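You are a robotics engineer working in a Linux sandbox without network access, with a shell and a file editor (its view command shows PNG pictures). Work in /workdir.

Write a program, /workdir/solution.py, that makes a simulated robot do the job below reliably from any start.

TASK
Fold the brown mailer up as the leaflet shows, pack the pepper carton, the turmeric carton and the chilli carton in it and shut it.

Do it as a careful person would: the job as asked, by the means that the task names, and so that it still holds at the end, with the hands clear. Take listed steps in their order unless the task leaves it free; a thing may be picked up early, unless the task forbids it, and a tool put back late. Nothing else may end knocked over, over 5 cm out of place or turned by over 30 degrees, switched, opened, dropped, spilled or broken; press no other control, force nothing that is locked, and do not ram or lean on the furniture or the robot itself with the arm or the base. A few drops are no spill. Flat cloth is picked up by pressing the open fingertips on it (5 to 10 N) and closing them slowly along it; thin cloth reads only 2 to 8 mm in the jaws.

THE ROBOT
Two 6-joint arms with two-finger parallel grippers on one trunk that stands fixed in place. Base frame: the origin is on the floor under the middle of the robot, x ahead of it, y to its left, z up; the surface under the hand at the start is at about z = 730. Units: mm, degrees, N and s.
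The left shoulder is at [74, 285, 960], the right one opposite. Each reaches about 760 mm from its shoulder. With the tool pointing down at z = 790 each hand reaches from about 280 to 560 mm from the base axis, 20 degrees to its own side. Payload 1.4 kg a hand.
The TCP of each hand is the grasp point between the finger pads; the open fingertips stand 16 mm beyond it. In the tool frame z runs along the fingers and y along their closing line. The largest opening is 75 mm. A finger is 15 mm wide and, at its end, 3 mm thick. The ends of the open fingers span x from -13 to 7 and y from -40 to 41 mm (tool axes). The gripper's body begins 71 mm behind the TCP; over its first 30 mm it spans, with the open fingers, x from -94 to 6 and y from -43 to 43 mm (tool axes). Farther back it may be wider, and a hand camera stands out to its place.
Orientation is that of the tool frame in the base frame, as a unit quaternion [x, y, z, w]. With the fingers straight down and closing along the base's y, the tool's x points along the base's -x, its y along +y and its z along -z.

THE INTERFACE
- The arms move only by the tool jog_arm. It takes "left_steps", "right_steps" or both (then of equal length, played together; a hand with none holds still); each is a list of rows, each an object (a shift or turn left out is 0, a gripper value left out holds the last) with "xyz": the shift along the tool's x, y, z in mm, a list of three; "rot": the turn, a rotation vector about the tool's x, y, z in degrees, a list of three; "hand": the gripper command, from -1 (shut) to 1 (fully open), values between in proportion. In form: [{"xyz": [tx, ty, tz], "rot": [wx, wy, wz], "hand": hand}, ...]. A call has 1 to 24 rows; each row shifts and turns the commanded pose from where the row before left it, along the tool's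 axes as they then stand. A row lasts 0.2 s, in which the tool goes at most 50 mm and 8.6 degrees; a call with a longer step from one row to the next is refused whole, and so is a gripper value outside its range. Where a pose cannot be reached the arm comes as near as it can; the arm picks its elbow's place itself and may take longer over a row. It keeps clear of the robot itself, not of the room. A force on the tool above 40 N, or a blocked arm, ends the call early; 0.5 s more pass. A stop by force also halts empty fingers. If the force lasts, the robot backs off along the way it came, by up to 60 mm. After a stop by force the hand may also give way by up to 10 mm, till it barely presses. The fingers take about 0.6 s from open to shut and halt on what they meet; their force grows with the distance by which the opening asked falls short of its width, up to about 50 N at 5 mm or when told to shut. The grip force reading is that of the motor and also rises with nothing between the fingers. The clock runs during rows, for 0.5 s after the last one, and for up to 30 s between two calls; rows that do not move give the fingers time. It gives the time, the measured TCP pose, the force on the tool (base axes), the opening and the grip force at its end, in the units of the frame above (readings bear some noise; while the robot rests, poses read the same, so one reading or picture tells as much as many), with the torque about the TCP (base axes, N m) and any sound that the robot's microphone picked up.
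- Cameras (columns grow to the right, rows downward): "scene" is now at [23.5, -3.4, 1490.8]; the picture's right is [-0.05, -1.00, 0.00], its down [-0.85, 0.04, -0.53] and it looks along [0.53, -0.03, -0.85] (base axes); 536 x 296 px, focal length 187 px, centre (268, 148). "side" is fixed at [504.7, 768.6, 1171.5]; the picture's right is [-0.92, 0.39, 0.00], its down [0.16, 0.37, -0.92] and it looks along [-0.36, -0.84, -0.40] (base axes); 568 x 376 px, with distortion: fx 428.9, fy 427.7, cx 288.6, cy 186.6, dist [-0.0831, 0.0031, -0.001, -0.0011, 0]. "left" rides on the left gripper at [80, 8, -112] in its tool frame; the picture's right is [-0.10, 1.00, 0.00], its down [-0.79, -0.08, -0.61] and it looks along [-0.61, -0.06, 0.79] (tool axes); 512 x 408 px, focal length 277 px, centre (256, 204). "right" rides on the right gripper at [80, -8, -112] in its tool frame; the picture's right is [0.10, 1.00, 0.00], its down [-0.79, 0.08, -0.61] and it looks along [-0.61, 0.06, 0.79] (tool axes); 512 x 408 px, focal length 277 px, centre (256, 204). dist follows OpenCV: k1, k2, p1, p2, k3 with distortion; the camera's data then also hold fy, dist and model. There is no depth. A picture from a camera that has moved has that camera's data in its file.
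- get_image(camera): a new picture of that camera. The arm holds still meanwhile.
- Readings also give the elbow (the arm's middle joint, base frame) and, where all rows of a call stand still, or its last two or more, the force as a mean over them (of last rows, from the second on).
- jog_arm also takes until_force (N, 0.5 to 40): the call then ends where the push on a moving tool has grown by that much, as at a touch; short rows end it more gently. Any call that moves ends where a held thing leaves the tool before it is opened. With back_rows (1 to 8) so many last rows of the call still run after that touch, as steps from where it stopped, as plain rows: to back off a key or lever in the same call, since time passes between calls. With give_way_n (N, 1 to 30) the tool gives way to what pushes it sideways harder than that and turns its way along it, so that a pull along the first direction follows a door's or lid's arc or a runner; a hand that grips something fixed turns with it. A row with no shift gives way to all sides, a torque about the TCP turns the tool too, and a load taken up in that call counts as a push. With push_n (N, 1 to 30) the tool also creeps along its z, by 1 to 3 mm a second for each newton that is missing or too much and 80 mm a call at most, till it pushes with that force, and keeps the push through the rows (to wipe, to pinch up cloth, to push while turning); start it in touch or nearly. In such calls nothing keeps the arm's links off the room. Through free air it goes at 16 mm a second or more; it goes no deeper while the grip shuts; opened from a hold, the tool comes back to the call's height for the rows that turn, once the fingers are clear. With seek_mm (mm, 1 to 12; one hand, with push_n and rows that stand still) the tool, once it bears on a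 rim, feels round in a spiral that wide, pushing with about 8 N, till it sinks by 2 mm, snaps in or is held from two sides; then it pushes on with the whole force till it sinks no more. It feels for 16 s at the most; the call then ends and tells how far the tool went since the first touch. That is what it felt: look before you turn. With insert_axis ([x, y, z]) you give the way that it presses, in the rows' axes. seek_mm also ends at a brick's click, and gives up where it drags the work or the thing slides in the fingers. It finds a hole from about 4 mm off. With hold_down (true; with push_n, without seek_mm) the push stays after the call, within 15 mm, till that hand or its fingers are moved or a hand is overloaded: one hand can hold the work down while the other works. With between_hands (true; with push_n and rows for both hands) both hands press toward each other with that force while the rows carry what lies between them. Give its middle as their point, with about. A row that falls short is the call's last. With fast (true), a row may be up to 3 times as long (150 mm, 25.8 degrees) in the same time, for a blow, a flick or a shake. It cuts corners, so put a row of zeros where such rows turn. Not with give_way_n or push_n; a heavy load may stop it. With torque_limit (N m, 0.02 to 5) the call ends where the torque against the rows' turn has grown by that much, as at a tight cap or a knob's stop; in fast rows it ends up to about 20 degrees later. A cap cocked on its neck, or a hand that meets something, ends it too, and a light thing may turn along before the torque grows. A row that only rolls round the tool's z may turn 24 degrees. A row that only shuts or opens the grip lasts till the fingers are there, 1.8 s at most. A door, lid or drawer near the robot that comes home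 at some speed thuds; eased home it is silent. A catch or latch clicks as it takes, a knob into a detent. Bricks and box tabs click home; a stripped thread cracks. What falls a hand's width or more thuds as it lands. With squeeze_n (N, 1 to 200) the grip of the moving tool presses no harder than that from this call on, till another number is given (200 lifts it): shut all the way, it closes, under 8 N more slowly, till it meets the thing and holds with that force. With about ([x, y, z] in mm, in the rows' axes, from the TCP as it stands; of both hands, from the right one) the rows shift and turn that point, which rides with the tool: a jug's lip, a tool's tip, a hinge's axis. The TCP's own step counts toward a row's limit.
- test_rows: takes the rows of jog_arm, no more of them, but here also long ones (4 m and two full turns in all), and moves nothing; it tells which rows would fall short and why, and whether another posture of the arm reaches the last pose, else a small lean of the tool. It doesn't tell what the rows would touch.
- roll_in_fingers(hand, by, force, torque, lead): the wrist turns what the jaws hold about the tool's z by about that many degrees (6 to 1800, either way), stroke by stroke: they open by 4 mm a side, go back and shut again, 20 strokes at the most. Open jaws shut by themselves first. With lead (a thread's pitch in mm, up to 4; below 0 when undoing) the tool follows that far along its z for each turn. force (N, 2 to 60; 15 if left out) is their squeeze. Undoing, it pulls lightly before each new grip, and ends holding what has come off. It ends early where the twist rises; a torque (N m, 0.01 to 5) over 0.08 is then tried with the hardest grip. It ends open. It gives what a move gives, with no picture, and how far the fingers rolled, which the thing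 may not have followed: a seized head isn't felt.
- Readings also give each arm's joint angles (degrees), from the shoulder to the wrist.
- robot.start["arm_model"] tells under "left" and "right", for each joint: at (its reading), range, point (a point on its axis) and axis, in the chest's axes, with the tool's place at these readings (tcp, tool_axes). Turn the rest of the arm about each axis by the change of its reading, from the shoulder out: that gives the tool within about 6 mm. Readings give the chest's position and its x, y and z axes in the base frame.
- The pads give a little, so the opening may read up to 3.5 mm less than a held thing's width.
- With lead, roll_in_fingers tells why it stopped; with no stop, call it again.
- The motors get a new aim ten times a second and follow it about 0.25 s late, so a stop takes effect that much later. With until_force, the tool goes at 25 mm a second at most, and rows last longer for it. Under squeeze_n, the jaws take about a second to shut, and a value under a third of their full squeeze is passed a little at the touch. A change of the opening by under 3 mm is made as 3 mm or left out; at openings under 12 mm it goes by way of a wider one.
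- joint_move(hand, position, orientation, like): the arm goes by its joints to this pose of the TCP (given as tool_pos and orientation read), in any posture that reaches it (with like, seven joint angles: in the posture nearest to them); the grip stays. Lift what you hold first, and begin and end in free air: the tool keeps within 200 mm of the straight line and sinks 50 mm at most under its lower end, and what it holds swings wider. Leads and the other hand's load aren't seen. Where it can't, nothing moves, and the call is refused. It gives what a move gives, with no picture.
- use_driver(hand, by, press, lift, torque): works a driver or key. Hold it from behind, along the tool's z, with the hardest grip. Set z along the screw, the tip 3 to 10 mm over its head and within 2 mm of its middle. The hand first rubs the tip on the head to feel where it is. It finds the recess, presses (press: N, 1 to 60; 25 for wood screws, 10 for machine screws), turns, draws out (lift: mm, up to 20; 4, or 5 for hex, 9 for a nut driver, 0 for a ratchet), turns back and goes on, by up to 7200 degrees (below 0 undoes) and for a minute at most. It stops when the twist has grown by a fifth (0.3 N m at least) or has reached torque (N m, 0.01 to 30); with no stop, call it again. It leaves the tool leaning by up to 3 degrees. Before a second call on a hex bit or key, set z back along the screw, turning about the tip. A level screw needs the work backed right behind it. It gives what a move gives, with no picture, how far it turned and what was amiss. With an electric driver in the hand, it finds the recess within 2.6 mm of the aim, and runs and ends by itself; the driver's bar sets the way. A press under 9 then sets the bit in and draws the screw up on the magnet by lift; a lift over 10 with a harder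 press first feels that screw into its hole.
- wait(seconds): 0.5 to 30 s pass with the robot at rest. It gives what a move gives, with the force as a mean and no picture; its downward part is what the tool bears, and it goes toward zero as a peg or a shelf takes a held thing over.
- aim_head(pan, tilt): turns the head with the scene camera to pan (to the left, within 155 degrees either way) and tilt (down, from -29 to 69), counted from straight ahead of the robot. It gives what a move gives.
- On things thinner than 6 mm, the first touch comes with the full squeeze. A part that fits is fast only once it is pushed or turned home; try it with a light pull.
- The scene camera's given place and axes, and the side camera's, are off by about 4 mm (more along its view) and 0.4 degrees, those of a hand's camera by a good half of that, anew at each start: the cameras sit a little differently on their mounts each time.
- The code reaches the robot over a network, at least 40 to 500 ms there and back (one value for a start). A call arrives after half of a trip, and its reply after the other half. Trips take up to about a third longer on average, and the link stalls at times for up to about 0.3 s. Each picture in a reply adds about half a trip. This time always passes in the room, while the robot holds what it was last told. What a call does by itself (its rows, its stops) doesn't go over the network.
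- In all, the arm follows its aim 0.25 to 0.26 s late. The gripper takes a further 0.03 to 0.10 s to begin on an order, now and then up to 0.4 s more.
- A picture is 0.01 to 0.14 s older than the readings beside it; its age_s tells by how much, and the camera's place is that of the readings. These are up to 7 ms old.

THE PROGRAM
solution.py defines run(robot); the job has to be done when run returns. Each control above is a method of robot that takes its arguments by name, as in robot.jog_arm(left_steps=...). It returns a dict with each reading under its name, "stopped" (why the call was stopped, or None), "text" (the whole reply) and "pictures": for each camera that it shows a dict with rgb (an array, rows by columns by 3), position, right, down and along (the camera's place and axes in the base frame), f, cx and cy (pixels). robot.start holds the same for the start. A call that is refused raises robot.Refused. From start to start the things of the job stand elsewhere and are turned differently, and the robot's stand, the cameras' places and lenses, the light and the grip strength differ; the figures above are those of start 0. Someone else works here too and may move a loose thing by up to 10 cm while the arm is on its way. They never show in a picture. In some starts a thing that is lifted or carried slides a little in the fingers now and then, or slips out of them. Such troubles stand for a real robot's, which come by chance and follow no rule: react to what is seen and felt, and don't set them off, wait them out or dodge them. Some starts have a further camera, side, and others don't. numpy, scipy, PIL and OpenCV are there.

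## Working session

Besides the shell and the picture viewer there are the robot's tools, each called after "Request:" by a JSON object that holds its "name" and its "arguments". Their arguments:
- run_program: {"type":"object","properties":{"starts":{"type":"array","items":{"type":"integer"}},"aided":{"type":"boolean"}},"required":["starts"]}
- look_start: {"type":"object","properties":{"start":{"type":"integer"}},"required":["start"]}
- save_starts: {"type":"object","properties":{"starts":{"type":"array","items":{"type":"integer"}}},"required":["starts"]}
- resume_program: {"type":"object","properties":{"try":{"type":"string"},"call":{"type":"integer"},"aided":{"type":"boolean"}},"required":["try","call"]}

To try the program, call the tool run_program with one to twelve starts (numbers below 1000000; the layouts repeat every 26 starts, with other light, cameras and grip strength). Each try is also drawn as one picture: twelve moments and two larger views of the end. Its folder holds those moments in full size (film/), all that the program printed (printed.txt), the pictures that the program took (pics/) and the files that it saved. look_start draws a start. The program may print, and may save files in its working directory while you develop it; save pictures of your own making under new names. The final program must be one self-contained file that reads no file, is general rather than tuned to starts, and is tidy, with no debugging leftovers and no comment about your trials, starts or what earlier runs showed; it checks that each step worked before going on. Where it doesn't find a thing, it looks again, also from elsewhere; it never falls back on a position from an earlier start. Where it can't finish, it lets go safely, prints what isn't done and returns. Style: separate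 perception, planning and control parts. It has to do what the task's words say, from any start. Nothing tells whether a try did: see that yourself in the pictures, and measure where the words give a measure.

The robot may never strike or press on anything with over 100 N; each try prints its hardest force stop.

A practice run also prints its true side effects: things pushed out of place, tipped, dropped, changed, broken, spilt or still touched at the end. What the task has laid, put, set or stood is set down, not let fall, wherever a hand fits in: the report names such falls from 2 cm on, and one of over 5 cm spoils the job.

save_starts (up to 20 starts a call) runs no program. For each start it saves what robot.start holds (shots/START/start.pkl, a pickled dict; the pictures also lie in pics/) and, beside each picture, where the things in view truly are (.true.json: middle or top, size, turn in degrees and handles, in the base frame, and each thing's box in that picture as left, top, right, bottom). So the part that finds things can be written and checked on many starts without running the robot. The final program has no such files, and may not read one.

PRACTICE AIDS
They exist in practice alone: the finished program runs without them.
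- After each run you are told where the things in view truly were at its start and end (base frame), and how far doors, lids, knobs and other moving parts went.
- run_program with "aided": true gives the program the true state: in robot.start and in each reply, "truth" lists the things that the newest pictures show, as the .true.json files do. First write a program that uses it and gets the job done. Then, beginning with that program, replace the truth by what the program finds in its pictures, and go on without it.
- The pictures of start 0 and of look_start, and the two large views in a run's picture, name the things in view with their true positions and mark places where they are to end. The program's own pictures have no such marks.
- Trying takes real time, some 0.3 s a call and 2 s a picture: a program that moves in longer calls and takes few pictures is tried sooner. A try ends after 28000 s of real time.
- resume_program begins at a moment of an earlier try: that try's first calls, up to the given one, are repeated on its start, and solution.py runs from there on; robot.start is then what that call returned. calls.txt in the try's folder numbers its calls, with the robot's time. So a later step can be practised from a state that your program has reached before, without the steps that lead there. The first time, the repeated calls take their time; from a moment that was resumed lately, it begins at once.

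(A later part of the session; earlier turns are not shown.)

```bash
cd /workdir && cat src/track.py src/cartons.py
```

```text
CREASES = [name for name in PANELS if name != 'base']
NUMBER = {name: k for k, name in enumerate(PANELS)}


def lineage(name):
    return [] if name == 'base' else lineage(PANELS[name][0]) + [name]


class Edges:
    """Short straight pieces of the mailer's cut edges and creases, and of the board's rim."""
    SAMPLES = 8
    BOARD = len(PANELS)

    def __init__(self):
        rows = []
        for k, (parent, _, _, outline) in enumerate(PANELS.values()):
            for points in self.pieces(outline, 22):
                along = unit(points[-1] - points[0])
                beside = set(panel_at(points.mean(0) + np.outer([-1, 1], np.cross(along, Z))).tolist()) - {k}
                if beside <= {-1, NUMBER.get(parent)}:
                    rows.append((points, k, max(beside, default=-1)))
        corners = np.array([[1, 1, 0], [-1, 1, 0], [-1, -1, 0], [1, -1, 0]]) * [*BOARD / 2, 0]
        rows += [(points, self.BOARD, -1) for points in self.pieces(corners, 45)]
        self.points, self.panel, self.mate = map(np.array, zip(*rows))
        self.moved_by = np.array([[crease in lineage(name) for crease in CREASES] for name in [*PANELS, 'base']])[self.panel]

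    def pieces(self, outline, longest):
        for a, b in zip(outline, np.roll(outline, -1, 0)):
            count = int(np.ceil(np.linalg.norm(b - a) / longest))
            if np.linalg.norm(b - a) > 8:
                t = (np.arange(count * self.SAMPLES) + 0.5) / (count * self.SAMPLES)
                yield from (a + (b - a) * t[:, None]).reshape(count, -1, 3)


EDGES = Edges()


def covered(points, eye, frames, exempt=lambda panel: False):
    """Which points lie behind a panel of the mailer."""
    hidden = np.zeros(points.shape[:-1], bool)
    way = np.linalg.norm(points - eye, axis=-1)
    for k, T in enumerate(frames):
        p, e = (points - T[:3, 3]) @ T[:3, :3], (eye - T[:3, 3]) @ T[:3, :3]
        t = p[..., 2] / (p[..., 2] - e[2] + 1e-9)
        hidden |= (t * way > 1.5) & (t < 1) & (panel_at(p + t[..., None] * (e - p)) == k) & np.logical_not(exempt(k))
    return hidden


class Sighting:
    """The pieces of edge that a picture should show, and how strongly it shows an edge at each offset across them."""
    PAD = 9

    def __init__(self, picture, mailer, board, angles, reach, wanted=True):
        self.picture, eye = picture, picture.camera[:3, 3]
        self.frames = np.array([mailer @ F for F in panel_frames(angles).values()] + [board])
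        self.reach, index = reach, np.flatnonzero(np.broadcast_to(wanted, len(EDGES.panel)))
        frames, flat = self.frames[EDGES.panel[index]], EDGES.points[index].copy()
        local_eye = np.einsum('nji,nj->ni', frames[:, :3, :3], eye - frames[:, :3, 3])
        on_board, crease = EDGES.panel[index] == EDGES.BOARD, EDGES.mate[index] >= 0
        side_seen = ((local_eye - flat[:, 0]) * np.cross(flat[:, -1] - flat[:, 0], Z)).sum(1) > 0
        flat[..., 2] = np.select([crease, on_board & side_seen], [0.8 * np.sign(local_eye[:, 2]), -BOARD_THICKNESS])[:, None]
        points = flat @ frames[:, :3, :3].transpose(0, 2, 1) + frames[:, None, :3, 3]
        pixels, depth = picture.project(points)
        own = lambda k: ((EDGES.panel[index] == k) | (EDGES.mate[index] == k))[:, None]
        shown = (picture.sample(picture.free, pixels) > 0.99) & (depth > 30) & ~covered(points, eye, self.frames[:-1], own)
        run = pixels[:, -1] - pixels[:, 0]
        length = np.linalg.norm(run, axis=1)
        keep = (shown.sum(1) >= 5) & (length > 2.5) & (depth.min(1) > 30)
        self.index, self.points, self.on_board = index[keep], points[keep].mean(1), on_board[keep]
        if not keep.any():
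            return
        self.pixels, shown, frames = pixels[keep].mean(1), shown[keep], frames[keep]
        self.normals = run[keep] @ [[0, 1], [-1, 0]] / length[keep, None]
        local = apply(inv(picture.camera), self.points)
        slant = (self.normals * local[:, :2]).sum(1) / local[:, 2]
        self.gradient = np.column_stack([self.normals, -slant]) * picture.f / local[:, 2:] @ picture.camera[:3, :3].T
        fold = np.array([0.0] + [angles[name] for name in CREASES] + [0.0])[EDGES.panel[self.index]]
        self.band = crease[keep] & (np.abs(fold) < 25) & (local_eye[keep, 2] > 0)
        in_plane = np.linalg.norm(np.cross(self.gradient, frames[:, :3, 2]), axis=1)
        self.step = np.where(self.band, np.clip(in_plane, 0.6, 2.5), 1.0)
        self.weight = np.minimum(1, length[keep] * shown.mean(1) / 10) * np.where(self.on_board, 0.5, 1)
        offsets = np.arange(-reach - self.PAD, reach + self.PAD + 1)[:, None, None] * (self.step[:, None] * self.normals)
        grid = pixels[keep][:, None] + offsets.transpose(1, 0, 2)[:, :, None]
        free = picture.sample(picture.free, grid) * shown[:, None]
        profile = (picture.sample(picture.tones, grid) * free[..., None]).sum(2) / (free.sum(2)[..., None] + 1e-6)
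        self.table = self.respond(profile, free.sum(2) > 3.5)

    def respond(self, profile, known):
        """Cut edges and folds show as a step or a thin dark line, flat creases as a dark band."""
        span = lambda data, a, b: sum(np.roll(data, -t, 1) for t in range(a, b + 1)) / (b - a + 1)
        light = profile[..., 0]
        step = (span(profile, 1, 2) - span(profile, -2, -1)) / STEP_SCALE
        line = (np.minimum(span(light, 2, 3), span(light, -3, -2)) - light) / LINE_SCALE
        band = ((span(light, 4, 6) + span(light, -6, -4)) / 2 - span(light, -1, 1)
                - 0.3 * np.abs(span(light, 4, 6) - span(light, -6, -4))) / BAND_SCALE
        power = np.where(self.band[:, None], np.maximum(band, 0) ** 2, (step ** 2).sum(2) + np.maximum(line, 0) ** 2)
        strength = np.log1p(power) * (np.where(self.band[:, None], span(known * 1.0, -6, 6), span(known * 1.0, -3, 3)) > 0.99)
        return np.tanh(np.maximum(strength - span(strength, -5, 5), 0) / PEAK_SCALE)[:, self.PAD:-self.PAD]

    def peaks(self):
        """The offset (pixels) and strength of the likeliest edge across each piece."""
        ticks = np.arange(-self.reach, self.reach + 1)
        best = (self.table * np.exp(-0.5 * (ticks / self.reach) ** 2)).argmax(1)
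        near = self.table ** 2 * (np.abs(ticks - ticks[best, None]) <= 2)
        return (near @ ticks) / (near.sum(1) + 1e-9) * self.step, self.table[np.arange(len(best)), best]

    def support(self):
        """How well each piece is borne out close to its expected place."""
        return self.table[:, self.reach - 1:self.reach + 2].max(1)


LINE_SCALE, BAND_SCALE, PEAK_SCALE = 0.025, 0.02, 0.8


def twists(T):
    """Columns of (turn, shift) for a degree about, and a millimetre along, each axis of a frame."""
    turns = T[:3, :3] * np.pi / 180
    return np.block([[turns, np.zeros((3, 3))], [np.cross(T[:3, 3], turns.T).T, T[:3, :3]]])


def hinge_twist(T, point, axis):
    turn = T[:3, :3] @ axis * np.pi / 180
    return np.r_[turn, np.cross(apply(T, point), turn)]


def joined(sightings, part):
    """One array for the pieces of all pictures."""
    return np.concatenate([part(seen) for seen in sightings] or [[]])


class Tracker:
    """Keeps the mailer's pose, its fold angles and the arms' calibration in step with the pictures (a Kalman filter).

    The state ends with what holds for one look only: how the mailer rocks, and how each hand wobbles."""
    MAILER, BOARD, FOLDS = slice(0, 3), slice(3, 6), slice(6, 22)
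    ARM, KEPT, ROCK = {RIGHT: slice(22, 46), LEFT: slice(46, 70)}, slice(0, 70), slice(70, 73)
    LEVEL, UPRIGHT = [3, 4, 2], [0, 1, 5]
    ARM_SPREAD = [0.7] * 3 + [7, 7, 3] + [1.2, 1.5, 1.5, 2.2, 2.2, 2.5] + [0.5, 1.2, 1.2, 1.2, 1.2, 0.7] + [0.3] * 3 + [1.5, 1.5, 2.5]
    ROCK_SPREAD, WOBBLE_SPREAD = [0.7, 0.7, 0.7], [0.25] * 3 + [0.8] * 3
    FINGERTIPS = np.array([[6.3, -39.5, 16.0], [6.3, 39.5, 16.0]])
    UNSURE, BORNE_OUT, WELL_BORNE_OUT = 3.0, 0.6, 0.76

    def __init__(self, arms, world):
        self.arms, self.world = arms, world
        self.cov = np.diag(np.r_[[5, 5, 1.5], [6, 6, 0.7], [0.3] * 16, self.ARM_SPREAD * 2] ** 2)
        self.random = np.random.default_rng(0)
        self.pictures, self.fits = [], dict.fromkeys(arms, 0)

    def loosened(self, cov, shift, turn, folds):
        more = np.zeros(len(cov))
        more[self.MAILER] = np.square([shift, shift, turn])
        more[self.FOLDS] = np.maximum(np.square([folds.get(name, 0.0) for name in CREASES]) - np.diag(cov)[self.FOLDS], 0)
        return cov + np.diag(more)

    def loosen(self, shift=0.0, turn=0.0, **folds):
        """The mailer may have moved, and these creases turned, by about so much."""
        self.cov = self.loosened(self.cov, shift, turn, folds)

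    def settle(self, **folds):
        """These creases are known to be at these angles."""
        self.world.angles.update(folds)
        rows = [self.FOLDS.start + CREASES.index(name) for name in folds]
        self.cov[rows] = self.cov[:, rows] = 0
        self.cov[rows, rows] = 1

    def doubts(self, cov):
        return dict(zip(CREASES, np.sqrt(np.diag(cov)[self.FOLDS])))

    def knows_arms(self, closely=False):
        """Whether both arms have been seen in a first few postures, or in many."""
        return min(self.fits.values()) >= (8 if closely else 2)

    def wobble(self, picture):
        first = self.ROCK.stop + 6 * self.pictures.index(picture)
        return slice(first, first + 6)

    def gather(self):
        w, x = self.world, np.zeros(self.ROCK.stop + 6 * len(self.pictures))
        x[self.MAILER], x[self.BOARD] = ([*T[:2, 3], heading(T)] for T in (w.mailer, w.board))
        x[self.FOLDS] = [w.angles[name] for name in CREASES]
        for side, arm in self.arms.items():
            x[self.ARM[side]] = arm.errors
        return x

    def adopt(self, x):
        w = self.world
        w.mailer, w.board = level(*x[self.MAILER], BOARD_Z + 1), level(*x[self.BOARD], BOARD_Z)
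        w.angles.update(zip(CREASES, x[self.FOLDS]))
        for side, arm in self.arms.items():
            arm.recalibrate(x[self.ARM[side]].copy())
        self.place_cameras(x)

    def place_cameras(self, x):
        for side, arm in self.arms.items():
            arm.set_errors(x[self.ARM[side]])
        for picture in self.pictures:
            if picture.arm:
                picture.follow_arm(x[self.wobble(picture)])

    def sight(self, x, reach, wanted=True):
        """The edges as they would lie in the pictures if the state were x."""
        self.place_cameras(x)
        mailer = level(*x[self.MAILER], BOARD_Z + 1) @ nudge(np.zeros(3), np.insert(x[self.ROCK], [2, 2, 2], 0))
        model = mailer, level(*x[self.BOARD], BOARD_Z), dict(zip(CREASES, x[self.FOLDS]))
        return [seen for picture in self.pictures if len((seen := Sighting(picture, *model, reach, wanted)).index)]

    def slopes(self, seen):
        """By how many pixels each piece moves across itself for each part of the state."""
        lever, picture = np.column_stack([np.cross(seen.points, seen.gradient), seen.gradient]), seen.picture
        J, on_mailer = np.zeros((len(lever), self.ROCK.stop + 6 * len(self.pictures))), ~seen.on_board[:, None]
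        mailer, board = (twists(pose(np.eye(3), T[:3, 3])) for T in seen.frames[[0, -1]])
        J[:, self.MAILER] = lever @ mailer[:, self.LEVEL] * on_mailer
        J[:, self.ROCK] = lever @ twists(seen.frames[0])[:, self.UPRIGHT] * on_mailer
        J[:, self.BOARD] = lever @ board[:, self.LEVEL] * ~on_mailer
        hinges = [hinge_twist(seen.frames[NUMBER[name]], *PANELS[name][1:3]) for name in CREASES]
        J[:, self.FOLDS] = lever @ np.transpose(hinges) * EDGES.moved_by[seen.index]
        if arm := picture.arm:
            q = picture.joints
            links = arm.mount @ np.array(arm.kin.frames(q + arm.offsets(q)))
            joints = np.transpose([hinge_twist(*joint) for joint in zip(links, arm.kin.points, arm.kin.axes)])
            parts = [twists(pose(np.eye(3), arm.kin.base)), joints, joints * arm.swing(q), twists(picture.camera)]
            J[:, self.ARM[arm.side]] = -lever @ np.hstack(parts)
            J[:, self.wobble(picture)] = -lever @ twists(picture.tool)
        return J

    def search(self, x, cov, wanted):
        """The likeliest state over a wide range, found by drawing ever closer samples."""
        J = joined(self.sight(x, 2, wanted), lambda seen: self.slopes(seen) / seen.step[:, None])
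        if len(J) < 8:
            return x
        spread = np.sqrt(np.percentile(((J @ cov) * J).sum(1), 80))
        reach = int(np.clip(3 * spread, 6, 70))
        sightings = self.sight(x, reach, wanted)
        table, weight = joined(sightings, lambda seen: seen.table), joined(sightings, lambda seen: seen.weight)
        values, vectors = np.linalg.eigh(cov)
        root = vectors * np.sqrt(np.maximum(values, 0))
        _, sizes, modes = np.linalg.svd(J @ root, full_matrices=False)
        basis = root @ modes[sizes >= min(0.3 * np.sqrt(len(J)), sizes[0])].T
        moves, rows, ticks = np.float32(J @ basis), np.arange(len(J)), np.arange(-reach, reach + 1)

        def scores(z, width):
            soft = (table[:, :, None] * np.exp(-0.5 * ((ticks[:, None] - ticks) / width) ** 2, dtype=np.float32)).max(1)
            soft = np.pad((soft - soft.mean(1, keepdims=True) * (reach > 12)) * weight[:, None], ((0, 0), (1, 1)))
            cells = np.clip(np.float32(z) @ moves.T + reach + 1.5, 0, len(ticks) + 1).astype(np.int32)
            return soft[rows, cells].sum(1) - 0.25 * (z ** 2).sum(1)

        z, width = self.random.normal(size=(6000, basis.shape[1])) * 1.2, max(spread / 4, 1.5)
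        whitening = 1 / np.sqrt((moves ** 2).mean(0))
        for _ in range(9):
            best = z[np.argsort(scores(z, width))[-40:]]
            z = np.repeat(best, 40, 0)
            z += self.random.normal(size=z.shape) * np.minimum(0.7 * width * whitening, 0.6) * (np.arange(len(z)) % 40 > 0)[:, None]
            width = max(0.72 * width, 1.2)
        return x + basis @ best[-1]

    def scan(self, x, crease, unsure):
        """The angle of one crease at which the panels that hang on it are borne out best."""
        k = self.FOLDS.start + CREASES.index(crease)
        others = [n for n, name in enumerate(CREASES) if name in unsure and crease in lineage(name)[:-1]]
        wanted = EDGES.moved_by[:, CREASES.index(crease)] & ~(EDGES.moved_by[:, others].any(1) & (EDGES.mate != NUMBER[crease]))
        wanted &= (EDGES.panel != NUMBER[crease]) | (EDGES.mate < 0)

        def score(angle):
            sightings = self.sight(np.r_[x[:k], angle, x[k + 1:]], 2, wanted)
            surprise = min(0.25 * ((angle - x[k]) / unsure[crease]) ** 2, 2.0)
            return joined(sightings, lambda seen: (seen.support() - 0.3) * seen.weight).sum() - surprise

        return max([x[k], *np.arange(-46, 136, 2.0)], key=score)

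    def hunt(self, pictures):
        """Places (x, y, yaw) far around the last one at which the mailer's edges lie best on like edges of the pictures."""
        world, yaws = self.world, np.arange(-52, 53, 4.0)
        shifts = np.mgrid[-138:139:6, -138:139:6, :1].reshape(3, -1).T
        scores = np.zeros((len(yaws), len(shifts)))
        for picture in pictures:
            maps = picture.edge_maps()
            for row, yaw in zip(scores, yaws):
                seen = Sighting(picture, world.mailer @ pose(rot(Z, yaw)), world.board, world.angles, 1, EDGES.panel < EDGES.BOARD)
                if len(seen.index):
                    pixels = np.clip(picture.project(seen.points + shifts[:, None])[0] + 0.5, 0, np.array(maps.shape[1::-1]) - 1).astype(int)
                    ways = np.rint(np.arctan2(*seen.normals.T[::-1]) / np.pi * maps.shape[2]).astype(int) % maps.shape[2]
                    row += maps[pixels[..., 1], pixels[..., 0], ways] @ seen.weight
        for _ in range(3):
            k, n = np.unravel_index(scores.argmax(), scores.shape)
            yield [*(world.mailer[:3, 3] + shifts[n])[:2], heading(world.mailer) + yaws[k]]
            scores[np.ix_(np.abs(yaws - yaws[k]) < 10, np.linalg.norm(shifts - shifts[n], axis=1) < 20)] = -np.inf

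    def fingertips(self, picture):
        """Rows of (slopes, miss in pixels) that tie the camera's seat to the open fingertips in its picture."""
        rows, seat = [], slice(self.ARM[picture.arm.side].stop - 6, self.ARM[picture.arm.side].stop)
        for tip in apply(picture.tool, self.FINGERTIPS):
            pixel, _ = picture.project(tip)
            grid = pixel + np.dstack(np.meshgrid(np.arange(-12, 12, 0.25), np.arange(-12, 16, 0.25)))
            light = np.exp(picture.sample(picture.tones, grid)[..., 0])
            dark, bright = np.percentile(light[-16:], 20), np.percentile(light[:12], 5)
            finger = light < (dark + bright) / 2
            top = finger.any(1).argmax()
            cap = grid[top:top + 8][finger[top:top + 8]]
            if bright > 2 * dark and finger[top:].any(1).all() and 12 < top < 84 and np.ptp(cap[:, 0]) < 9:
                miss = np.array([cap[:, 0].mean(), cap[0, 1]]) - pixel
                J = np.zeros((2, self.ROCK.stop + 6 * len(self.pictures)))
                moved = [picture.camera @ inv(nudge(np.zeros(3), change)) @ inv(picture.camera) for change in np.eye(6)]
                J[:, seat] = np.transpose([picture.project(apply(T, tip))[0] - pixel for T in moved])
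                if miss @ np.linalg.solve(J[:, seat] @ self.cov[seat, seat] @ J[:, seat].T + np.eye(2), miss) < 14:
                    rows += zip(J, miss)
        return rows

    def refine(self, prior, x, cov, wanted=True):
        """The state and its covariance after pulling each piece to the edge next to it."""
        after = cov
        for reach in (4, 3, 3):
            sightings = self.sight(x, reach, wanted)
            if not sightings:
                break
            miss, strength = joined(sightings, lambda seen: np.transpose(seen.peaks())).T
            noise = 1.0 + (0.8 * joined(sightings, lambda seen: np.linalg.norm(seen.gradient, axis=1))) ** 2
            weight = joined(sightings, lambda seen: seen.weight) * np.maximum(strength - 0.15, 0) / (noise + miss ** 2)
            J = joined(sightings, self.slopes)
            for picture in self.pictures:
                for row, off in self.fingertips(picture) if picture.arm and picture.opening > 73 else ():
                    J, miss, weight = np.vstack([J, row]), np.r_[miss, off], np.r_[weight, 0.5]
            after = np.linalg.solve(np.eye(len(x)) + cov @ (J.T * weight) @ J, cov)
            x = prior + after @ (J.T * weight) @ (miss + J @ (x - prior))
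        return x, (after + after.T) / 2

    def fit(self, start, doubt):
        """The share of the mailer's edges that the pictures bear out, the state and its covariance, from a first guess."""
        cov = np.diag(np.r_[np.zeros(self.KEPT.stop), self.ROCK_SPREAD, self.WOBBLE_SPREAD * len(self.pictures)] ** 2)
        cov[self.KEPT, self.KEPT] = doubt
        unsure = {name: spread for name, spread in self.doubts(doubt).items() if spread > self.UNSURE}
        loose = EDGES.moved_by[:, [CREASES.index(name) for name in unsure]].sum(1)
        sure = loose <= (np.isin(EDGES.panel, [NUMBER[name] for name in unsure]) & (EDGES.mate >= 0))
        prior, x = start.copy(), self.search(start, cov, sure)
        if unsure:
            x, _ = self.refine(prior, x, cov, sure)
        for crease in unsure:
            k = self.FOLDS.start + CREASES.index(crease)
            prior[k] = x[k] = self.scan(x, crease, unsure)
        x, cov = self.refine(prior, x, cov)
        self.sightings = self.sight(x, 2)
        weight = joined(self.sightings, lambda seen: seen.weight * ~seen.on_board)
        return joined(self.sightings, Sighting.support) @ weight / (weight.sum() + 3), x, cov[self.KEPT, self.KEPT]

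    def update(self, pictures, far=False):
        """Fits the model to pictures, near the last pose or far around it, and keeps a fit that they bear out."""
        self.pictures = pictures
        before = self.gather()
        starts = [np.r_[place, before[self.MAILER.stop:]] for place in self.hunt(pictures)] if far else [before]
        self.share, x, cov = max((self.fit(start, self.cov) for start in starts), key=lambda fit: fit[0])
        if 0.4 < self.share < self.WELL_BORNE_OUT and self.world.angles['front'] > 30:
            refolded = self.fit(x, self.loosened(cov, 1, 0.5, dict.fromkeys(self.world.loose_flaps(), 9)))
            if refolded[0] > self.share + 0.04:
                self.share, x, cov = refolded
        self.place_cameras(before)
        if self.share < self.BORNE_OUT:
            return False
        for side, arm in self.arms.items():
            self.fits[side] += any(picture.arm is arm for picture in pictures)
        self.cov = cov
        self.adopt(x)
        return True


class CartonFinder:
    """Finds the cartons on the board by their colour against the wood, and fits a box's outline to each."""
    COLOURS = {'pepper': (-0.35, -0.06), 'turmeric': (-0.02, 0.57), 'chilli': (0.65, 0.01)}
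    MIDDLE = BOARD_Z + CARTON[2] / 2

    def __init__(self, picture, world):
        self.picture, self.world = picture, world
        self.pixels = np.dstack(np.indices(picture.free.shape)[::-1]).astype(float)
        ground = picture.on_plane(self.pixels, BOARD_Z)
        way = np.linalg.norm(ground - picture.camera[:3, 3], axis=2)
        self.known = (picture.free > 0.5) & (world.board_margin(ground) > 3 + 0.008 * way)
        self.pixel_area = (way / picture.f) ** 2
        chroma = -np.diff(picture.logs, axis=2)
        self.chroma = chroma - (np.median(chroma[self.known], axis=0) if self.known.any() else 0)

    def blob(self, name):
        """The outline of the largest patch of a carton's colour, or None."""
        colour = np.array(self.COLOURS[name])
        along, across = (self.chroma @ axis / (colour @ colour) for axis in (colour, [-colour[1], colour[0]]))
        mask = np.uint8(self.known & (along > 0.55) & (np.abs(across) < 0.45 * along))
        size = 1 + 2 * int(5 / np.sqrt(np.median(self.pixel_area[mask > 0]))) if mask.any() else 1
        count, labels = cv2.connectedComponents(cv2.dilate(mask, np.ones((size, size))))
        areas = np.bincount(labels.ravel(), (mask * self.pixel_area).ravel(), count)
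        return cv2.convexHull(np.int32(self.pixels[(labels == areas.argmax()) & (mask > 0)])) if areas.max() > 350 else None

    def outline(self, x):
        corners, _ = self.picture.project(apply(level(*x, self.MIDDLE), CARTON_CORNERS))
        return cv2.convexHull(np.float32(corners))[:, 0]

    def cover(self, x, pixels):
        """How much of each pixel a carton at (x, y, yaw) covers."""
        hull = self.outline(x)
        normals = (np.roll(hull, -1, 0) - hull) @ [[0, 1], [-1, 0]]
        normals /= np.linalg.norm(normals, axis=1, keepdims=True)
        return np.clip((pixels @ normals.T - (hull * normals).sum(1)).min(1) + 0.5, 0, 1)

    def find(self, name):
        """By how many millimetres a carton's pose may be off, and that pose; or None."""
        picture, hull = self.picture, self.blob(name)
        if hull is None:
            return None
        patch = cv2.fillConvexPoly(np.zeros(self.known.shape, np.uint8), hull, 1) > 0
        centre = picture.on_plane(self.pixels[patch].mean(0), self.MIDDLE)
        points = picture.on_plane(self.pixels, self.MIDDLE + 6)
        near = np.linalg.norm(points - centre, axis=2) < 75
        stride = max(1, int(np.sqrt(near.sum() / 5000)))
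        near &= (self.pixels % stride == 0).all(2)
        frames = [self.world.mailer @ F for F in panel_frames(self.world.angles).values()]
        unseen = ~self.known[near] | covered(points[near], picture.camera[:3, 3], frames)
        votes, pixels = np.where(patch[near], 1.0, np.where(unseen, -0.03, -1.0)), self.pixels[near]
        score = lambda x: 100 * self.cover(x, pixels) @ votes / patch[near].sum()
        x, fit = max((climb(score, [*centre[:2], yaw], [6, 6, 12], 5) for yaw in (0, 60, 120)), key=lambda found: found[1])
        shown = patch.sum() / cv2.contourArea(self.outline(x))
        doubt = np.sqrt(self.pixel_area[patch].mean()) + 40 * max(0.0, 0.8 - shown) + 0.2 * max(0.0, 88 - fit)
        return (doubt, level(*x, self.MIDDLE)) if fit > 60 and shown > 0.2 else None


class Eyes:
    """Takes pictures and keeps the world up to date with them."""

    def __init__(self, robot, arms, world):
        self.robot, self.arms, self.world = robot, arms, world
        self.tracker = Tracker(arms, world)

    def picture(self, side=None, carton=None):
        """A picture from a hand's camera or the head's, without the robot and a carton that it holds."""
        arm = self.arms.get(side)
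        name = arm.name if arm else 'scene'
        picture = Picture(self.robot.get_image(camera=name)['pictures'][name], arm)
        picture.hide(TRUNK)
        for other in self.arms.values():
            picture.hide(other.solids(other.joints(), other.width))
        if carton is not None:
            picture.hide(Solids([carton], [CARTON / 2], [3.0]))
        return picture

    def find_blank(self, scene):
        """Looks all over the head's picture for the board and the flat blank."""
        view = TopView(scene, BOARD_Z)
        if self.world.board is None:
            self.world.board, _ = view.find_board()
        self.world.mailer = view.find_blank(self.world)[0] @ pose(p=Z)
        self.tracker.loosen(6, 2)
        return self.tracker.update([scene])

    def find_mailer(self, scene):
        """Looks in the head's picture for the mailer as it was last folded."""
        self.world.mailer = level(*next(self.tracker.hunt([scene])), BOARD_Z + 1)
        return True

    def find_cartons(self, pictures, names=CartonFinder.COLOURS, doubt=np.inf):
        """Notes the cartons that these pictures show, and tells by how much each may be off."""
        finders, doubts = [CartonFinder(picture, self.world) for picture in pictures], {}
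        for name in names:
            if found := [sight for finder in finders if (sight := finder.find(name)) and sight[0] < doubt]:
                doubts[name], self.world.cartons[name] = min(found, key=lambda sight: sight[0])
        return doubts
```

```bash
cd /workdir && cat src/x_dev.py && cat /tmp/e1.py && cat tools/mk.sh && ls runs | tail -20 && ls tools
```

```text
import pickle, zlib, time, traceback, sys
np.set_printoptions(suppress=True, precision=1, linewidth=160)
TRUE_NAMES = {'front wall': 'front', 'back wall': 'back', 'lid': 'lid', 'tuck flap': 'tuck'}
for _s in ('left', 'right'):
    for _a, _b in (('front ear', 'fear'), ('back ear', 'bear'), ('lid wing', 'wing'), ('outer wall', 'outer'), ('wall top', 'top'), ('inner wall', 'inner')):
        TRUE_NAMES[f'{_s} {_a}'] = _b + _s[0].upper()


class Stop(Exception):
    pass


class Spy:
    """Wraps the robot: logs calls and keeps the newest truth."""
    def __init__(self, robot):
        self.robot, self.start, self.Refused = robot, robot.start, robot.Refused
        self.things, self.log, self.last, self.before, self.fresh = {}, [], robot.start, 0, set()
        self.see(robot.start)

    def see(self, r):
        for t in r.get('truth') or []:
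            self.things[t['name']] = t

    def __getattr__(self, name):
        def call(**k):
            r = getattr(self.robot, name)(**k)
            self.see(r)
            if 'time' in r: self.last = r
            keep = {a: b for a, b in r.items() if a not in ('text', 'pictures')}
            if name == 'get_image':
                self.fresh |= {t['name'] for t in r.get('truth') or []}
                shot = r['pictures'][k['camera']]
                if shot: keep['shot'] = {a: b for a, b in shot.items() if a != 'rgb'}
            self.log.append(dict(call=name, args=k, reply=keep))
            return r
        return call

    def calls(self):
        return self.before + len(self.log)

    def angles(self):
        return {TRUE_NAMES[n[13:]]: t['now'] for n, t in self.things.items() if 'now' in t and n[13:] in TRUE_NAMES}

    def pose(self, name, z):
        t = self.things[name]
        return level(t['centre'][0], t['centre'][1], t['yaw'], z)


def state_of(job):
    tr = job.eyes.tracker
    return dict(arms={s: (a.command, a.aim.__dict__, a.sent_opening, a.errors, a.reading, a.width) for s, a in job.arms.items()},
                world=pickle.loads(pickle.dumps(job.world.__dict__)), cov=tr.cov.copy(), fits=dict(tr.fits),
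                own={k: v for k, v in job.__dict__.items() if isinstance(v, (int, float, str, bool, set, type(None))) and not k.startswith('x_')})


def restore(job, state):
    job.world.__dict__.update(state['world'])
    job.__dict__.update(state['own'])
    job.eyes.tracker.cov, job.eyes.tracker.fits = state['cov'], state['fits']
    for s, (command, aim, opening, errors, reading, width) in state['arms'].items():
        a = job.arms[s]
        a.set_errors(errors)
        a.command, a.aim, a.sent_opening, a.reading, a.width = command, Aim(**aim), opening, reading, width


class DevJob(Job):
    def __init__(self, robot):
        self.spy = Spy(robot)
        self.x_mock = type(robot).__name__ == 'Mock'
        super().__init__(self.spy)
        self.shown, self.looks, self.trace, self.x_depth = {}, [], open('trace.txt', 'w'), 0
        if self.x_mock:
            return robot.attach(self)
        eyes, tracker = self.eyes, self.eyes.tracker
        picture, update, find, play = eyes.picture, tracker.update, eyes.find_cartons, self.driver.play

        def picture2(side=None, *a):
            p = picture(side, *a)
            p.call, p.readings = len(self.spy.log) - 1, {s: (a.reading, a.width) for s, a in self.arms.items()}
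            return p

        def update2(pictures, far=False):
            state, unsure = state_of(self), [n for n, d in tracker.doubts(tracker.cov).items() if d > 3]
            t0 = time.process_time()
            ok = update(pictures, far)
            fresh = {TRUE_NAMES.get(n[13:]) for n in self.spy.fresh}
            self.looks.append(dict(state=state, pictures=[(p.call, p.arm and p.arm.side, p.readings) for p in pictures], things=dict(self.spy.things), fresh=fresh, ok=ok))
            s = f'look{len(self.looks) - 1} {"".join(p.arm.name[0] if p.arm else "s" for p in pictures)} {tracker.share:.2f}{" FAR" * far}{"" if ok else " REJECTED"} {time.process_time() - t0:.1f}s'
            if ok and 'brown mailer' in self.spy.things:
                D, A, doubts = inv(self.spy.pose('brown mailer', 741)) @ self.world.mailer, self.spy.angles(), tracker.doubts(tracker.cov)
                s += f' dM{np.r_[D[:2, 3], heading(D)]}'
                s += ''.join(f' {n}{"" if n in fresh else "?"}={A[n]:.0f}:{self.world.angles[n] - A[n]:+.0f}' + (f'~{doubts[n]:.0f}' if doubts[n] > 3 else '')
                             for n in A if n in unsure or (n in fresh and abs(self.world.angles[n] - A[n]) > 4))
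                self.spy.fresh = set()
            self.say(s, False)
            return ok

        def find2(pictures, *a, **k):
            found = find(pictures, *a, **k)
            s = 'cartons'
            for n, d in found.items():
                s += f' {n} ~{d:.0f}'
                if n + ' carton' in self.spy.things:
                    T = self.spy.pose(n + ' carton', 748)
                    D, B = inv(T) @ self.world.cartons[n], inv(self.spy.pose('brown mailer', 741)) @ T
                    s += f' at{T[:2, 3]} d{np.r_[(self.world.cartons[n] - T)[:2, 3], wrap(2 * heading(D)) / 2]}'
                    if np.abs(B[:2, 3]).max() < 80: s += f' BOX{np.r_[B[:2, 3], wrap(2 * heading(B)) / 2, self.spy.things[n + " carton"]["centre"][2]]}'
            self.say(s, False)
            return found

        def play2(*a):
            try:
                play(*a)
            finally:
                st = [f for f in traceback.extract_stack() if f.name not in ('play2', 'move', 'ensure', '<lambda>', 'stroke')]
                self.say('/'.join(f.name for f in st[-2:]))

        eyes.picture, tracker.update, eyes.find_cartons, self.driver.play = picture2, update2, find2, play2

    def say(self, tag, moved=True):
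        s = f"#{self.spy.calls()} {self.spy.last['time']:.0f}s {tag}"
        if moved and 'brown mailer' in self.spy.things:
            ang = {n: a for n, a in self.spy.angles().items() if abs(a - self.shown.get(n, 0)) > 1.6}
            self.shown.update(ang)
            t, M = self.spy.things['brown mailer'], self.world.mailer
            s += f" M{t['centre'][0]:.0f},{t['centre'][1]:.0f},{t['yaw']:.0f}" + (f" tilt{t['tilt']}" if t['tilt'] else '') + ''.join(f' {n}={a:.0f}' for n, a in ang.items())
            for side, arm in self.arms.items():
                if M is not None and (arm.name + '_steps') in self.spy.log[-1]['args'] and 'reach' not in tag:
                    f = np.array([side, 1, 1])
                    s += f" |{arm.name[0]} {(apply(inv(M), arm.where()) * f).round(0)} e{(M[:3, :3].T @ (arm.where() - arm.aim.point) * f).round(0) if 0 else ''} F{(M[:3, :3].T @ arm.force * f).round(0)} w{arm.width:.0f}".replace('. ', ' ').replace('.]', ']').replace(' e ', ' ')
            if self.spy.last.get('heard'): s += f" HEARD {self.spy.last['heard']}"
        print(s, file=self.trace, flush=True)

    def ensure(self, what, done, action, tries=3):
        def action2():
            n = self.spy.calls()
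            if self.x_mock:
                print('==', what)
            else:
                self.say(f'== {what}', False)
                if self.x_depth == 1:
                    print(f"#{n} {self.spy.last['time']:.0f}s {what}")
                    pickle.dump(dict(state_of(self), things=self.spy.things, calls=n, model=self.spy.start['arm_model'], key=self.spy.last['left_tool_pos']), open(f'cp_{n:03d}.pkl', 'wb'))
            if STOP and STOP in what:
                raise Stop()
            try:
                action()
            except Trouble as t:
                self.say(f'TROUBLE {t}', False)
                raise
        self.x_depth += 1
        try:
            super().ensure(what, done, action2, tries)
        finally:
            self.x_depth -= 1

    def save(self):
        pickle.dump({'log': self.spy.log, 'start': {k: v for k, v in self.spy.start.items() if k != 'pictures'}, 'looks': self.looks, 'before': self.spy.before}, open('log.pkl', 'wb'))


def run(robot):
    states = pickle.loads(zlib.decompress(bytes.fromhex(RESUME))) if RESUME else []
    state = min(states, key=lambda s: np.abs(np.subtract(s['key'], robot.start['left_tool_pos'])).sum()) if states else None
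    if state:
        robot.start.setdefault('arm_model', state['model'])
        robot.start['truth'] = list(state['things'].values())
    job = DevJob(robot)
    if state:
        restore(job, state)
        job.spy.before = state['calls']
    try:
        (EXPERIMENT or Job.work)(job)
        print('ALL DONE', job.spy.last['time'])
    except Stop:
        print('stopped', job.spy.last['time'])
    except Exception:
        print("CRASH", " < ".join(f"{f.name}:{f.lineno}" for f in traceback.extract_tb(sys.exc_info()[2])[::-1][:6]), repr(sys.exc_info()[1]))
    if not job.x_mock:
        job.save()
def EXPERIMENT(job):
    ensure = job.ensure
    def ensure2(what, done, action, tries=3):
        try:
            ensure(what, done, action, 1 if 'shutting' in what or 'standing' in what else min(tries, 2) if 'packing' in what or 'rolling' in what else tries)
        except Failure:
            if 'standing' not in what: raise
    job.ensure = ensure2
    try:
        job.work()
    finally:
        if not job.x_mock:
            for c in ('scene', 'left', 'right'):
                job.robot.get_image(camera=c)
            print(job.spy.angles())
#!/bin/bash
# mk.sh: final program.  mk.sh dev [STOP] [run:call ...]: with the practice wrapper
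cd /workdir
parts="src/kin.py src/blank.py src/solid.py src/arms.py src/world.py src/pic.py src/track.py src/cartons.py src/route.py src/stage.py src/strokes.py src/job.py"
if [ "$1" = dev ]; then
python3 - "${@:2}" > /tmp/x_head.py <<'Q'
import sys,glob,pickle,zlib
stop=sys.argv[1] if len(sys.argv)>1 and sys.argv[1]!='-' else ''
S=[]
for a in sys.argv[2:]:
    r,c=a.split(':'); S.append(pickle.load(open(glob.glob(f'/workdir/runs/{r}/cp_{int(c):03d}.pkl')[0],'rb')))
print(f'\nEXPERIMENT=None\nSTOP={stop!r}\nRESUME={zlib.compress(pickle.dumps(S)).hex() if S else ""!r}')
Q
cat $parts /tmp/x_head.py src/x_dev.py $EXP > solution.py
else cat $parts src/main.py > solution.py; fi
python3 -c "import ast;ast.parse(open('/workdir/solution.py').read())"; date
038_start7
039_start1
039_start14
039_start6
039_start7
040_start7
041_start7
042_start17
042_start2
042_start6
042_start7
043_start7
044_start1
044_start10
044_start15
044_start20
044_start3
044_start5
044_start7
044_start8
ang.py
box.py
cal0.py
cal1.py
dbg.py
dev.py
ed.py
flat0.py
fric.py
geo.py
last.sh
lay.py
lib.py
mk.sh
mock.py
opt.py
replay.py
stiff.py
t_flat.py
t_fold.py
t_hunt.py
tr.sh
up.py
```

```bash
cd /workdir && cat tools/tr.sh tools/ang.py tools/box.py; for s in 1 8 15; do echo "=== $s"; grep -n "rolling" runs/044_start$s/trace.txt | head; done; W=220 tools/tr.sh 044_start8 "rolling" 45
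```

```text
#!/bin/bash
# tr.sh run from-pattern [lines]
grep -v "reach M[-0-9,]*\( tilt[0-9]*\)\?$" /workdir/runs/$1/trace.txt | sed -n "/$2/,\$p" | sed 's/action2\///' | cut -c1-${W:-190} | head -${3:-40}
# ang.py run name... : true angles / poses by call
import pickle,sys
L=pickle.load(open(f'/workdir/runs/{sys.argv[1]}/log.pkl','rb')); last={}
for k,c in enumerate(L['log']):
    r=c['reply']; s=''
    for t in r.get('truth') or []:
        for n in sys.argv[2:]:
            if t['name'].endswith(n):
                v=t.get('now',(t.get('centre'),t.get('yaw')))
                if last.get(n)!=v: s+=f' {n}={v}'; last[n]=v
    if s or r.get('heard'): print(L['before']+k+1,c['call'],r.get('time'),s,r.get('heard') or '')
# box.py run first last : cartons in the mailer's frame by call
import pickle,sys,numpy as np
L=pickle.load(open(f'/workdir/runs/{sys.argv[1]}/log.pkl','rb')); T={}; last=''
for k,c in enumerate(L['log']):
    r=c['reply']; n=L['before']+k+1
    for t in r.get('truth') or []: T[t['name']]=t
    if 'brown mailer' not in T or not int(sys.argv[2])<=n<=int(sys.argv[3]) or c['call']!='jog_arm': continue
    m=T['brown mailer']; a=np.radians(m['yaw']); R=np.array([[np.cos(a),np.sin(a)],[-np.sin(a),np.cos(a)]])
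    s=f"M{m['centre']} {m['yaw']}"
    for name in ('pepper','turmeric','chilli'):
        t=T.get(name+' carton')
        if t:
            p=R@(np.array(t['centre'][:2])-m['centre'][:2])
            if abs(p).max()<80: s+=f" {name[:3]}({p[0]:.0f},{p[1]:.0f},{t['centre'][2]-741:.0f}) y{(t['yaw']-m['yaw']+90)%180-90:.0f} t{t['tilt']}"
    for h in ('left','right'):
        if h+'_steps' in c['args']: s+=f" |{h[0]} {r[h+'_tool_pos']} w{r[h+'_gripper_width']} {[round(x['hand'],2) for x in c['args'][h+'_steps'] if 'hand' in x]} n{len(c['args'][h+'_steps'])}"
    if s!=last: print(n,s); last=s
=== 1
134:#136 298s == rolling the side walls in
156:#159 355s == rolling the side walls in
=== 8
137:#141 310s == rolling the side walls in
159:#164 365s == rolling the side walls in
179:#185 406s == rolling the side walls in
200:#207 457s == rolling the side walls in
=== 15
142:#145 308s == rolling the side walls in
164:#168 361s == rolling the side walls in
185:#190 404s == rolling the side walls in
#141 310s == rolling the side walls in
#141 310s == standing the back wall up
#143 319s stand_back/take_lid M397,44,-90 back=72 lid=11 wingR=4 |r [59 65 79] F[ 1 -1  2] w1
#144 321s stand_back M397,44,-90 back=92 lid=-19 |r [59 51 80] F[0 5 6] w1
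#146 327s stand_back M397,44,-90 back=85 wingR=12 |r [144  63 108] F[-1 -5  1] w40
#147 331s go_to_view/reach M397,44,-90 lid=-5
#150 334s look32 rr 0.81 2.5s dM[-1.7 -0.2 -0.2] wingL=-1:-1 back=85:+1 lid=-5:-1 wingR=12:-1
#152 343s roll_side M397,45,-90 outerL=1 outerR=22 topR=11 innerR=10 |r [167  -7  42] F[ 1  3 -2] w0 |l [ 57 -48  34] F[ 1 -1  4] w1
#153 347s roll_side M397,45,-90 outerR=90 topR=97 |r [77 -6 38] F[ 1 -2  2] w50
#154 350s roll_side M397,45,-90 innerR=65 |r [52 -5 29] F[ 4 -3  3] w12
#155 352s withdraw/shift M398,45,-90 front=85 innerR=67 |l [ 85 -47  75] F[-1  1 -3] w40
#156 354s roll_side/shift M398,46,-90 |l [196 -48  84] F[-1 -2  1] w40
#157 356s roll_side/latch_wall M405,60,-92 front=83 fearR=95 topR=89 innerR=76 bearR=96 |r [66 -3 27] F[ 5 -1 19] w14
#158 357s roll_side/latch_wall M405,60,-92 |r [67 -3 27] F[ 5 -3 21] w16
#159 358s roll_side/latch_wall M405,60,-92 topR=86 innerR=80 |r [69 -2 28] F[ 2 -2 22] w18
#160 360s roll_side/latch_wall M397,35,-90 front=80 fearR=89 topR=71 innerR=76 bearR=90 |r [83 -6 26] F[-3  2 -1] w27
#161 362s withdraw/shift M382,39,-92 front=72 fearR=86 outerR=52 topR=53 innerR=55 |r [ 82 -30  70] F[-1  2 -1] w30
#164 365s look33 rl 0.81 3.0s dM[-2.1  0.2  0.1] wingL=-1:-0~4 front?=72:+1 back?=85:+1 outerR=52:+2 topR=53:-24~5 innerR=55:+24~5 wingR=12:-4
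#164 365s == rolling the side walls in
#166 374s hold_wall/pinch_wall M382,36,-92 fearL=88 front=89 |l [ 56 -47  35] F[ 1 -2  1] w1
#167 375s hold_wall/pinch_wall M396,39,-91 tilt1 |l [ 60 -35  36] F[ 1 -2  1] w1
#168 376s roll_side/hold_wall M395,40,-90 |l [ 57 -48  34] F[ 2 -3  5] w1
#172 381s look34 rr 0.86 1.3s dM[-2.1  0.6 -0.6] wingL=-1:+0 topR=53:-16~5 innerR=55:+13~5
#174 388s roll_side M395,40,-90 fearR=88 outerR=77 innerR=61 bearR=123 |r [49 -6 49] F[ 1 -3  3] w50
#175 392s roll_side M397,43,-90 back=92 outerR=88 topR=-8 innerR=122 bearR=132 wingR=16 |r [44 -5 39] F[ 8 -5 27] w35
#176 394s withdraw/shift M397,43,-90 front=72 topR=-11 innerR=126 bearR=129 |l [ 89 -48  73] F[-2  0 -2] w40
#177 396s roll_side/shift M397,43,-90 outerR=90 topR=-13 innerR=130 bearR=124 |l [198 -49  86] F[-1 -1  1] w40
#178 397s roll_side/latch_wall M411,65,-94 lid=-11 topR=-3 innerR=124 bearR=119 wingR=24 |r [55  2 32] F[ 2 -3 25] w28
#179 398s roll_side/latch_wall M413,65,-94 back=91 lid=-5 topR=54 bearR=90 wingR=18 |r [65  3 31] F[ 0 -1 26] w8
#180 400s roll_side/latch_wall M413,65,-94 |r [66  4 31] F[-1 -3 26] w9
#181 402s roll_side/latch_wall M398,33,-92 topR=40 innerR=110 |r [82 -6 24] F[-3  2 -1] w27
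#182 404s withdraw/shift M366,25,-92 tilt17 back=89 outerR=87 topR=34 innerR=105 |r [ 83 -30  69] F[-2  2 -1] w30
#183 406s go_to_view/reach M367,42,-92 fearR=85 outerR=52 topR=14 innerR=74
#185 406s look35 rl 0.73 8.7s dM[-2.5 -1.1 -0.1] wingL=-1:+2 front?=71:+1 back?=89:-0 tuck=0:+5 outerR=52:+45 topR=14:+65~7 innerR=74:+27~7 wingR=16:-4
#185 406s == rolling the side walls in
#186 418s pinch_wall/reach M364,42,-93 topR=23 innerR=88
#187 421s hold_wall/pinch_wall M366,38,-91 front=90 back=86 fearR=91 topR=14 innerR=74 |r [ 47 -46  36] F[ 2 -2  1] w1
#188 423s hold_wall/pinch_wall M396,40,-90 |r [ 46 -14  36] F[ 1 -3  1] w1
#189 424s roll_side/hold_wall M396,40,-90 |r [ 47 -47  34] F[ 2 -2  7] w1
#193 428s look36 ll 0.80 0.2s dM[-2.1 -0.4  0.6] outerR=51:+39 topR=14:+72 innerR=74:+18
#195 435s roll_side M398,36,-90 innerL=10 topL=11 outerL=19 |r [ 45 -47  35] F[ 4 -1  5] w1 |l [167  -7  40] F[ 2  3 -2] w0
#196 439s roll_side M398,36,-90 innerL=13 topL=103 outerL=90 fearL=90 |l [77 -7 36] F[ 1 -1  4] w50
#197 442s roll_side M398,36,-90 innerL=59 |l [50 -4 28] F[ 1 -2  5] w13
#198 444s withdraw/shift M398,36,-90 outerR=49 |r [ 75 -49  74] F[-2  2 -1] w40
#199 446s roll_side/shift M398,36,-90 innerL=60 outerR=40 topR=2 innerR=57 |r [183 -48  85] F[-0  2 -1] w40
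```

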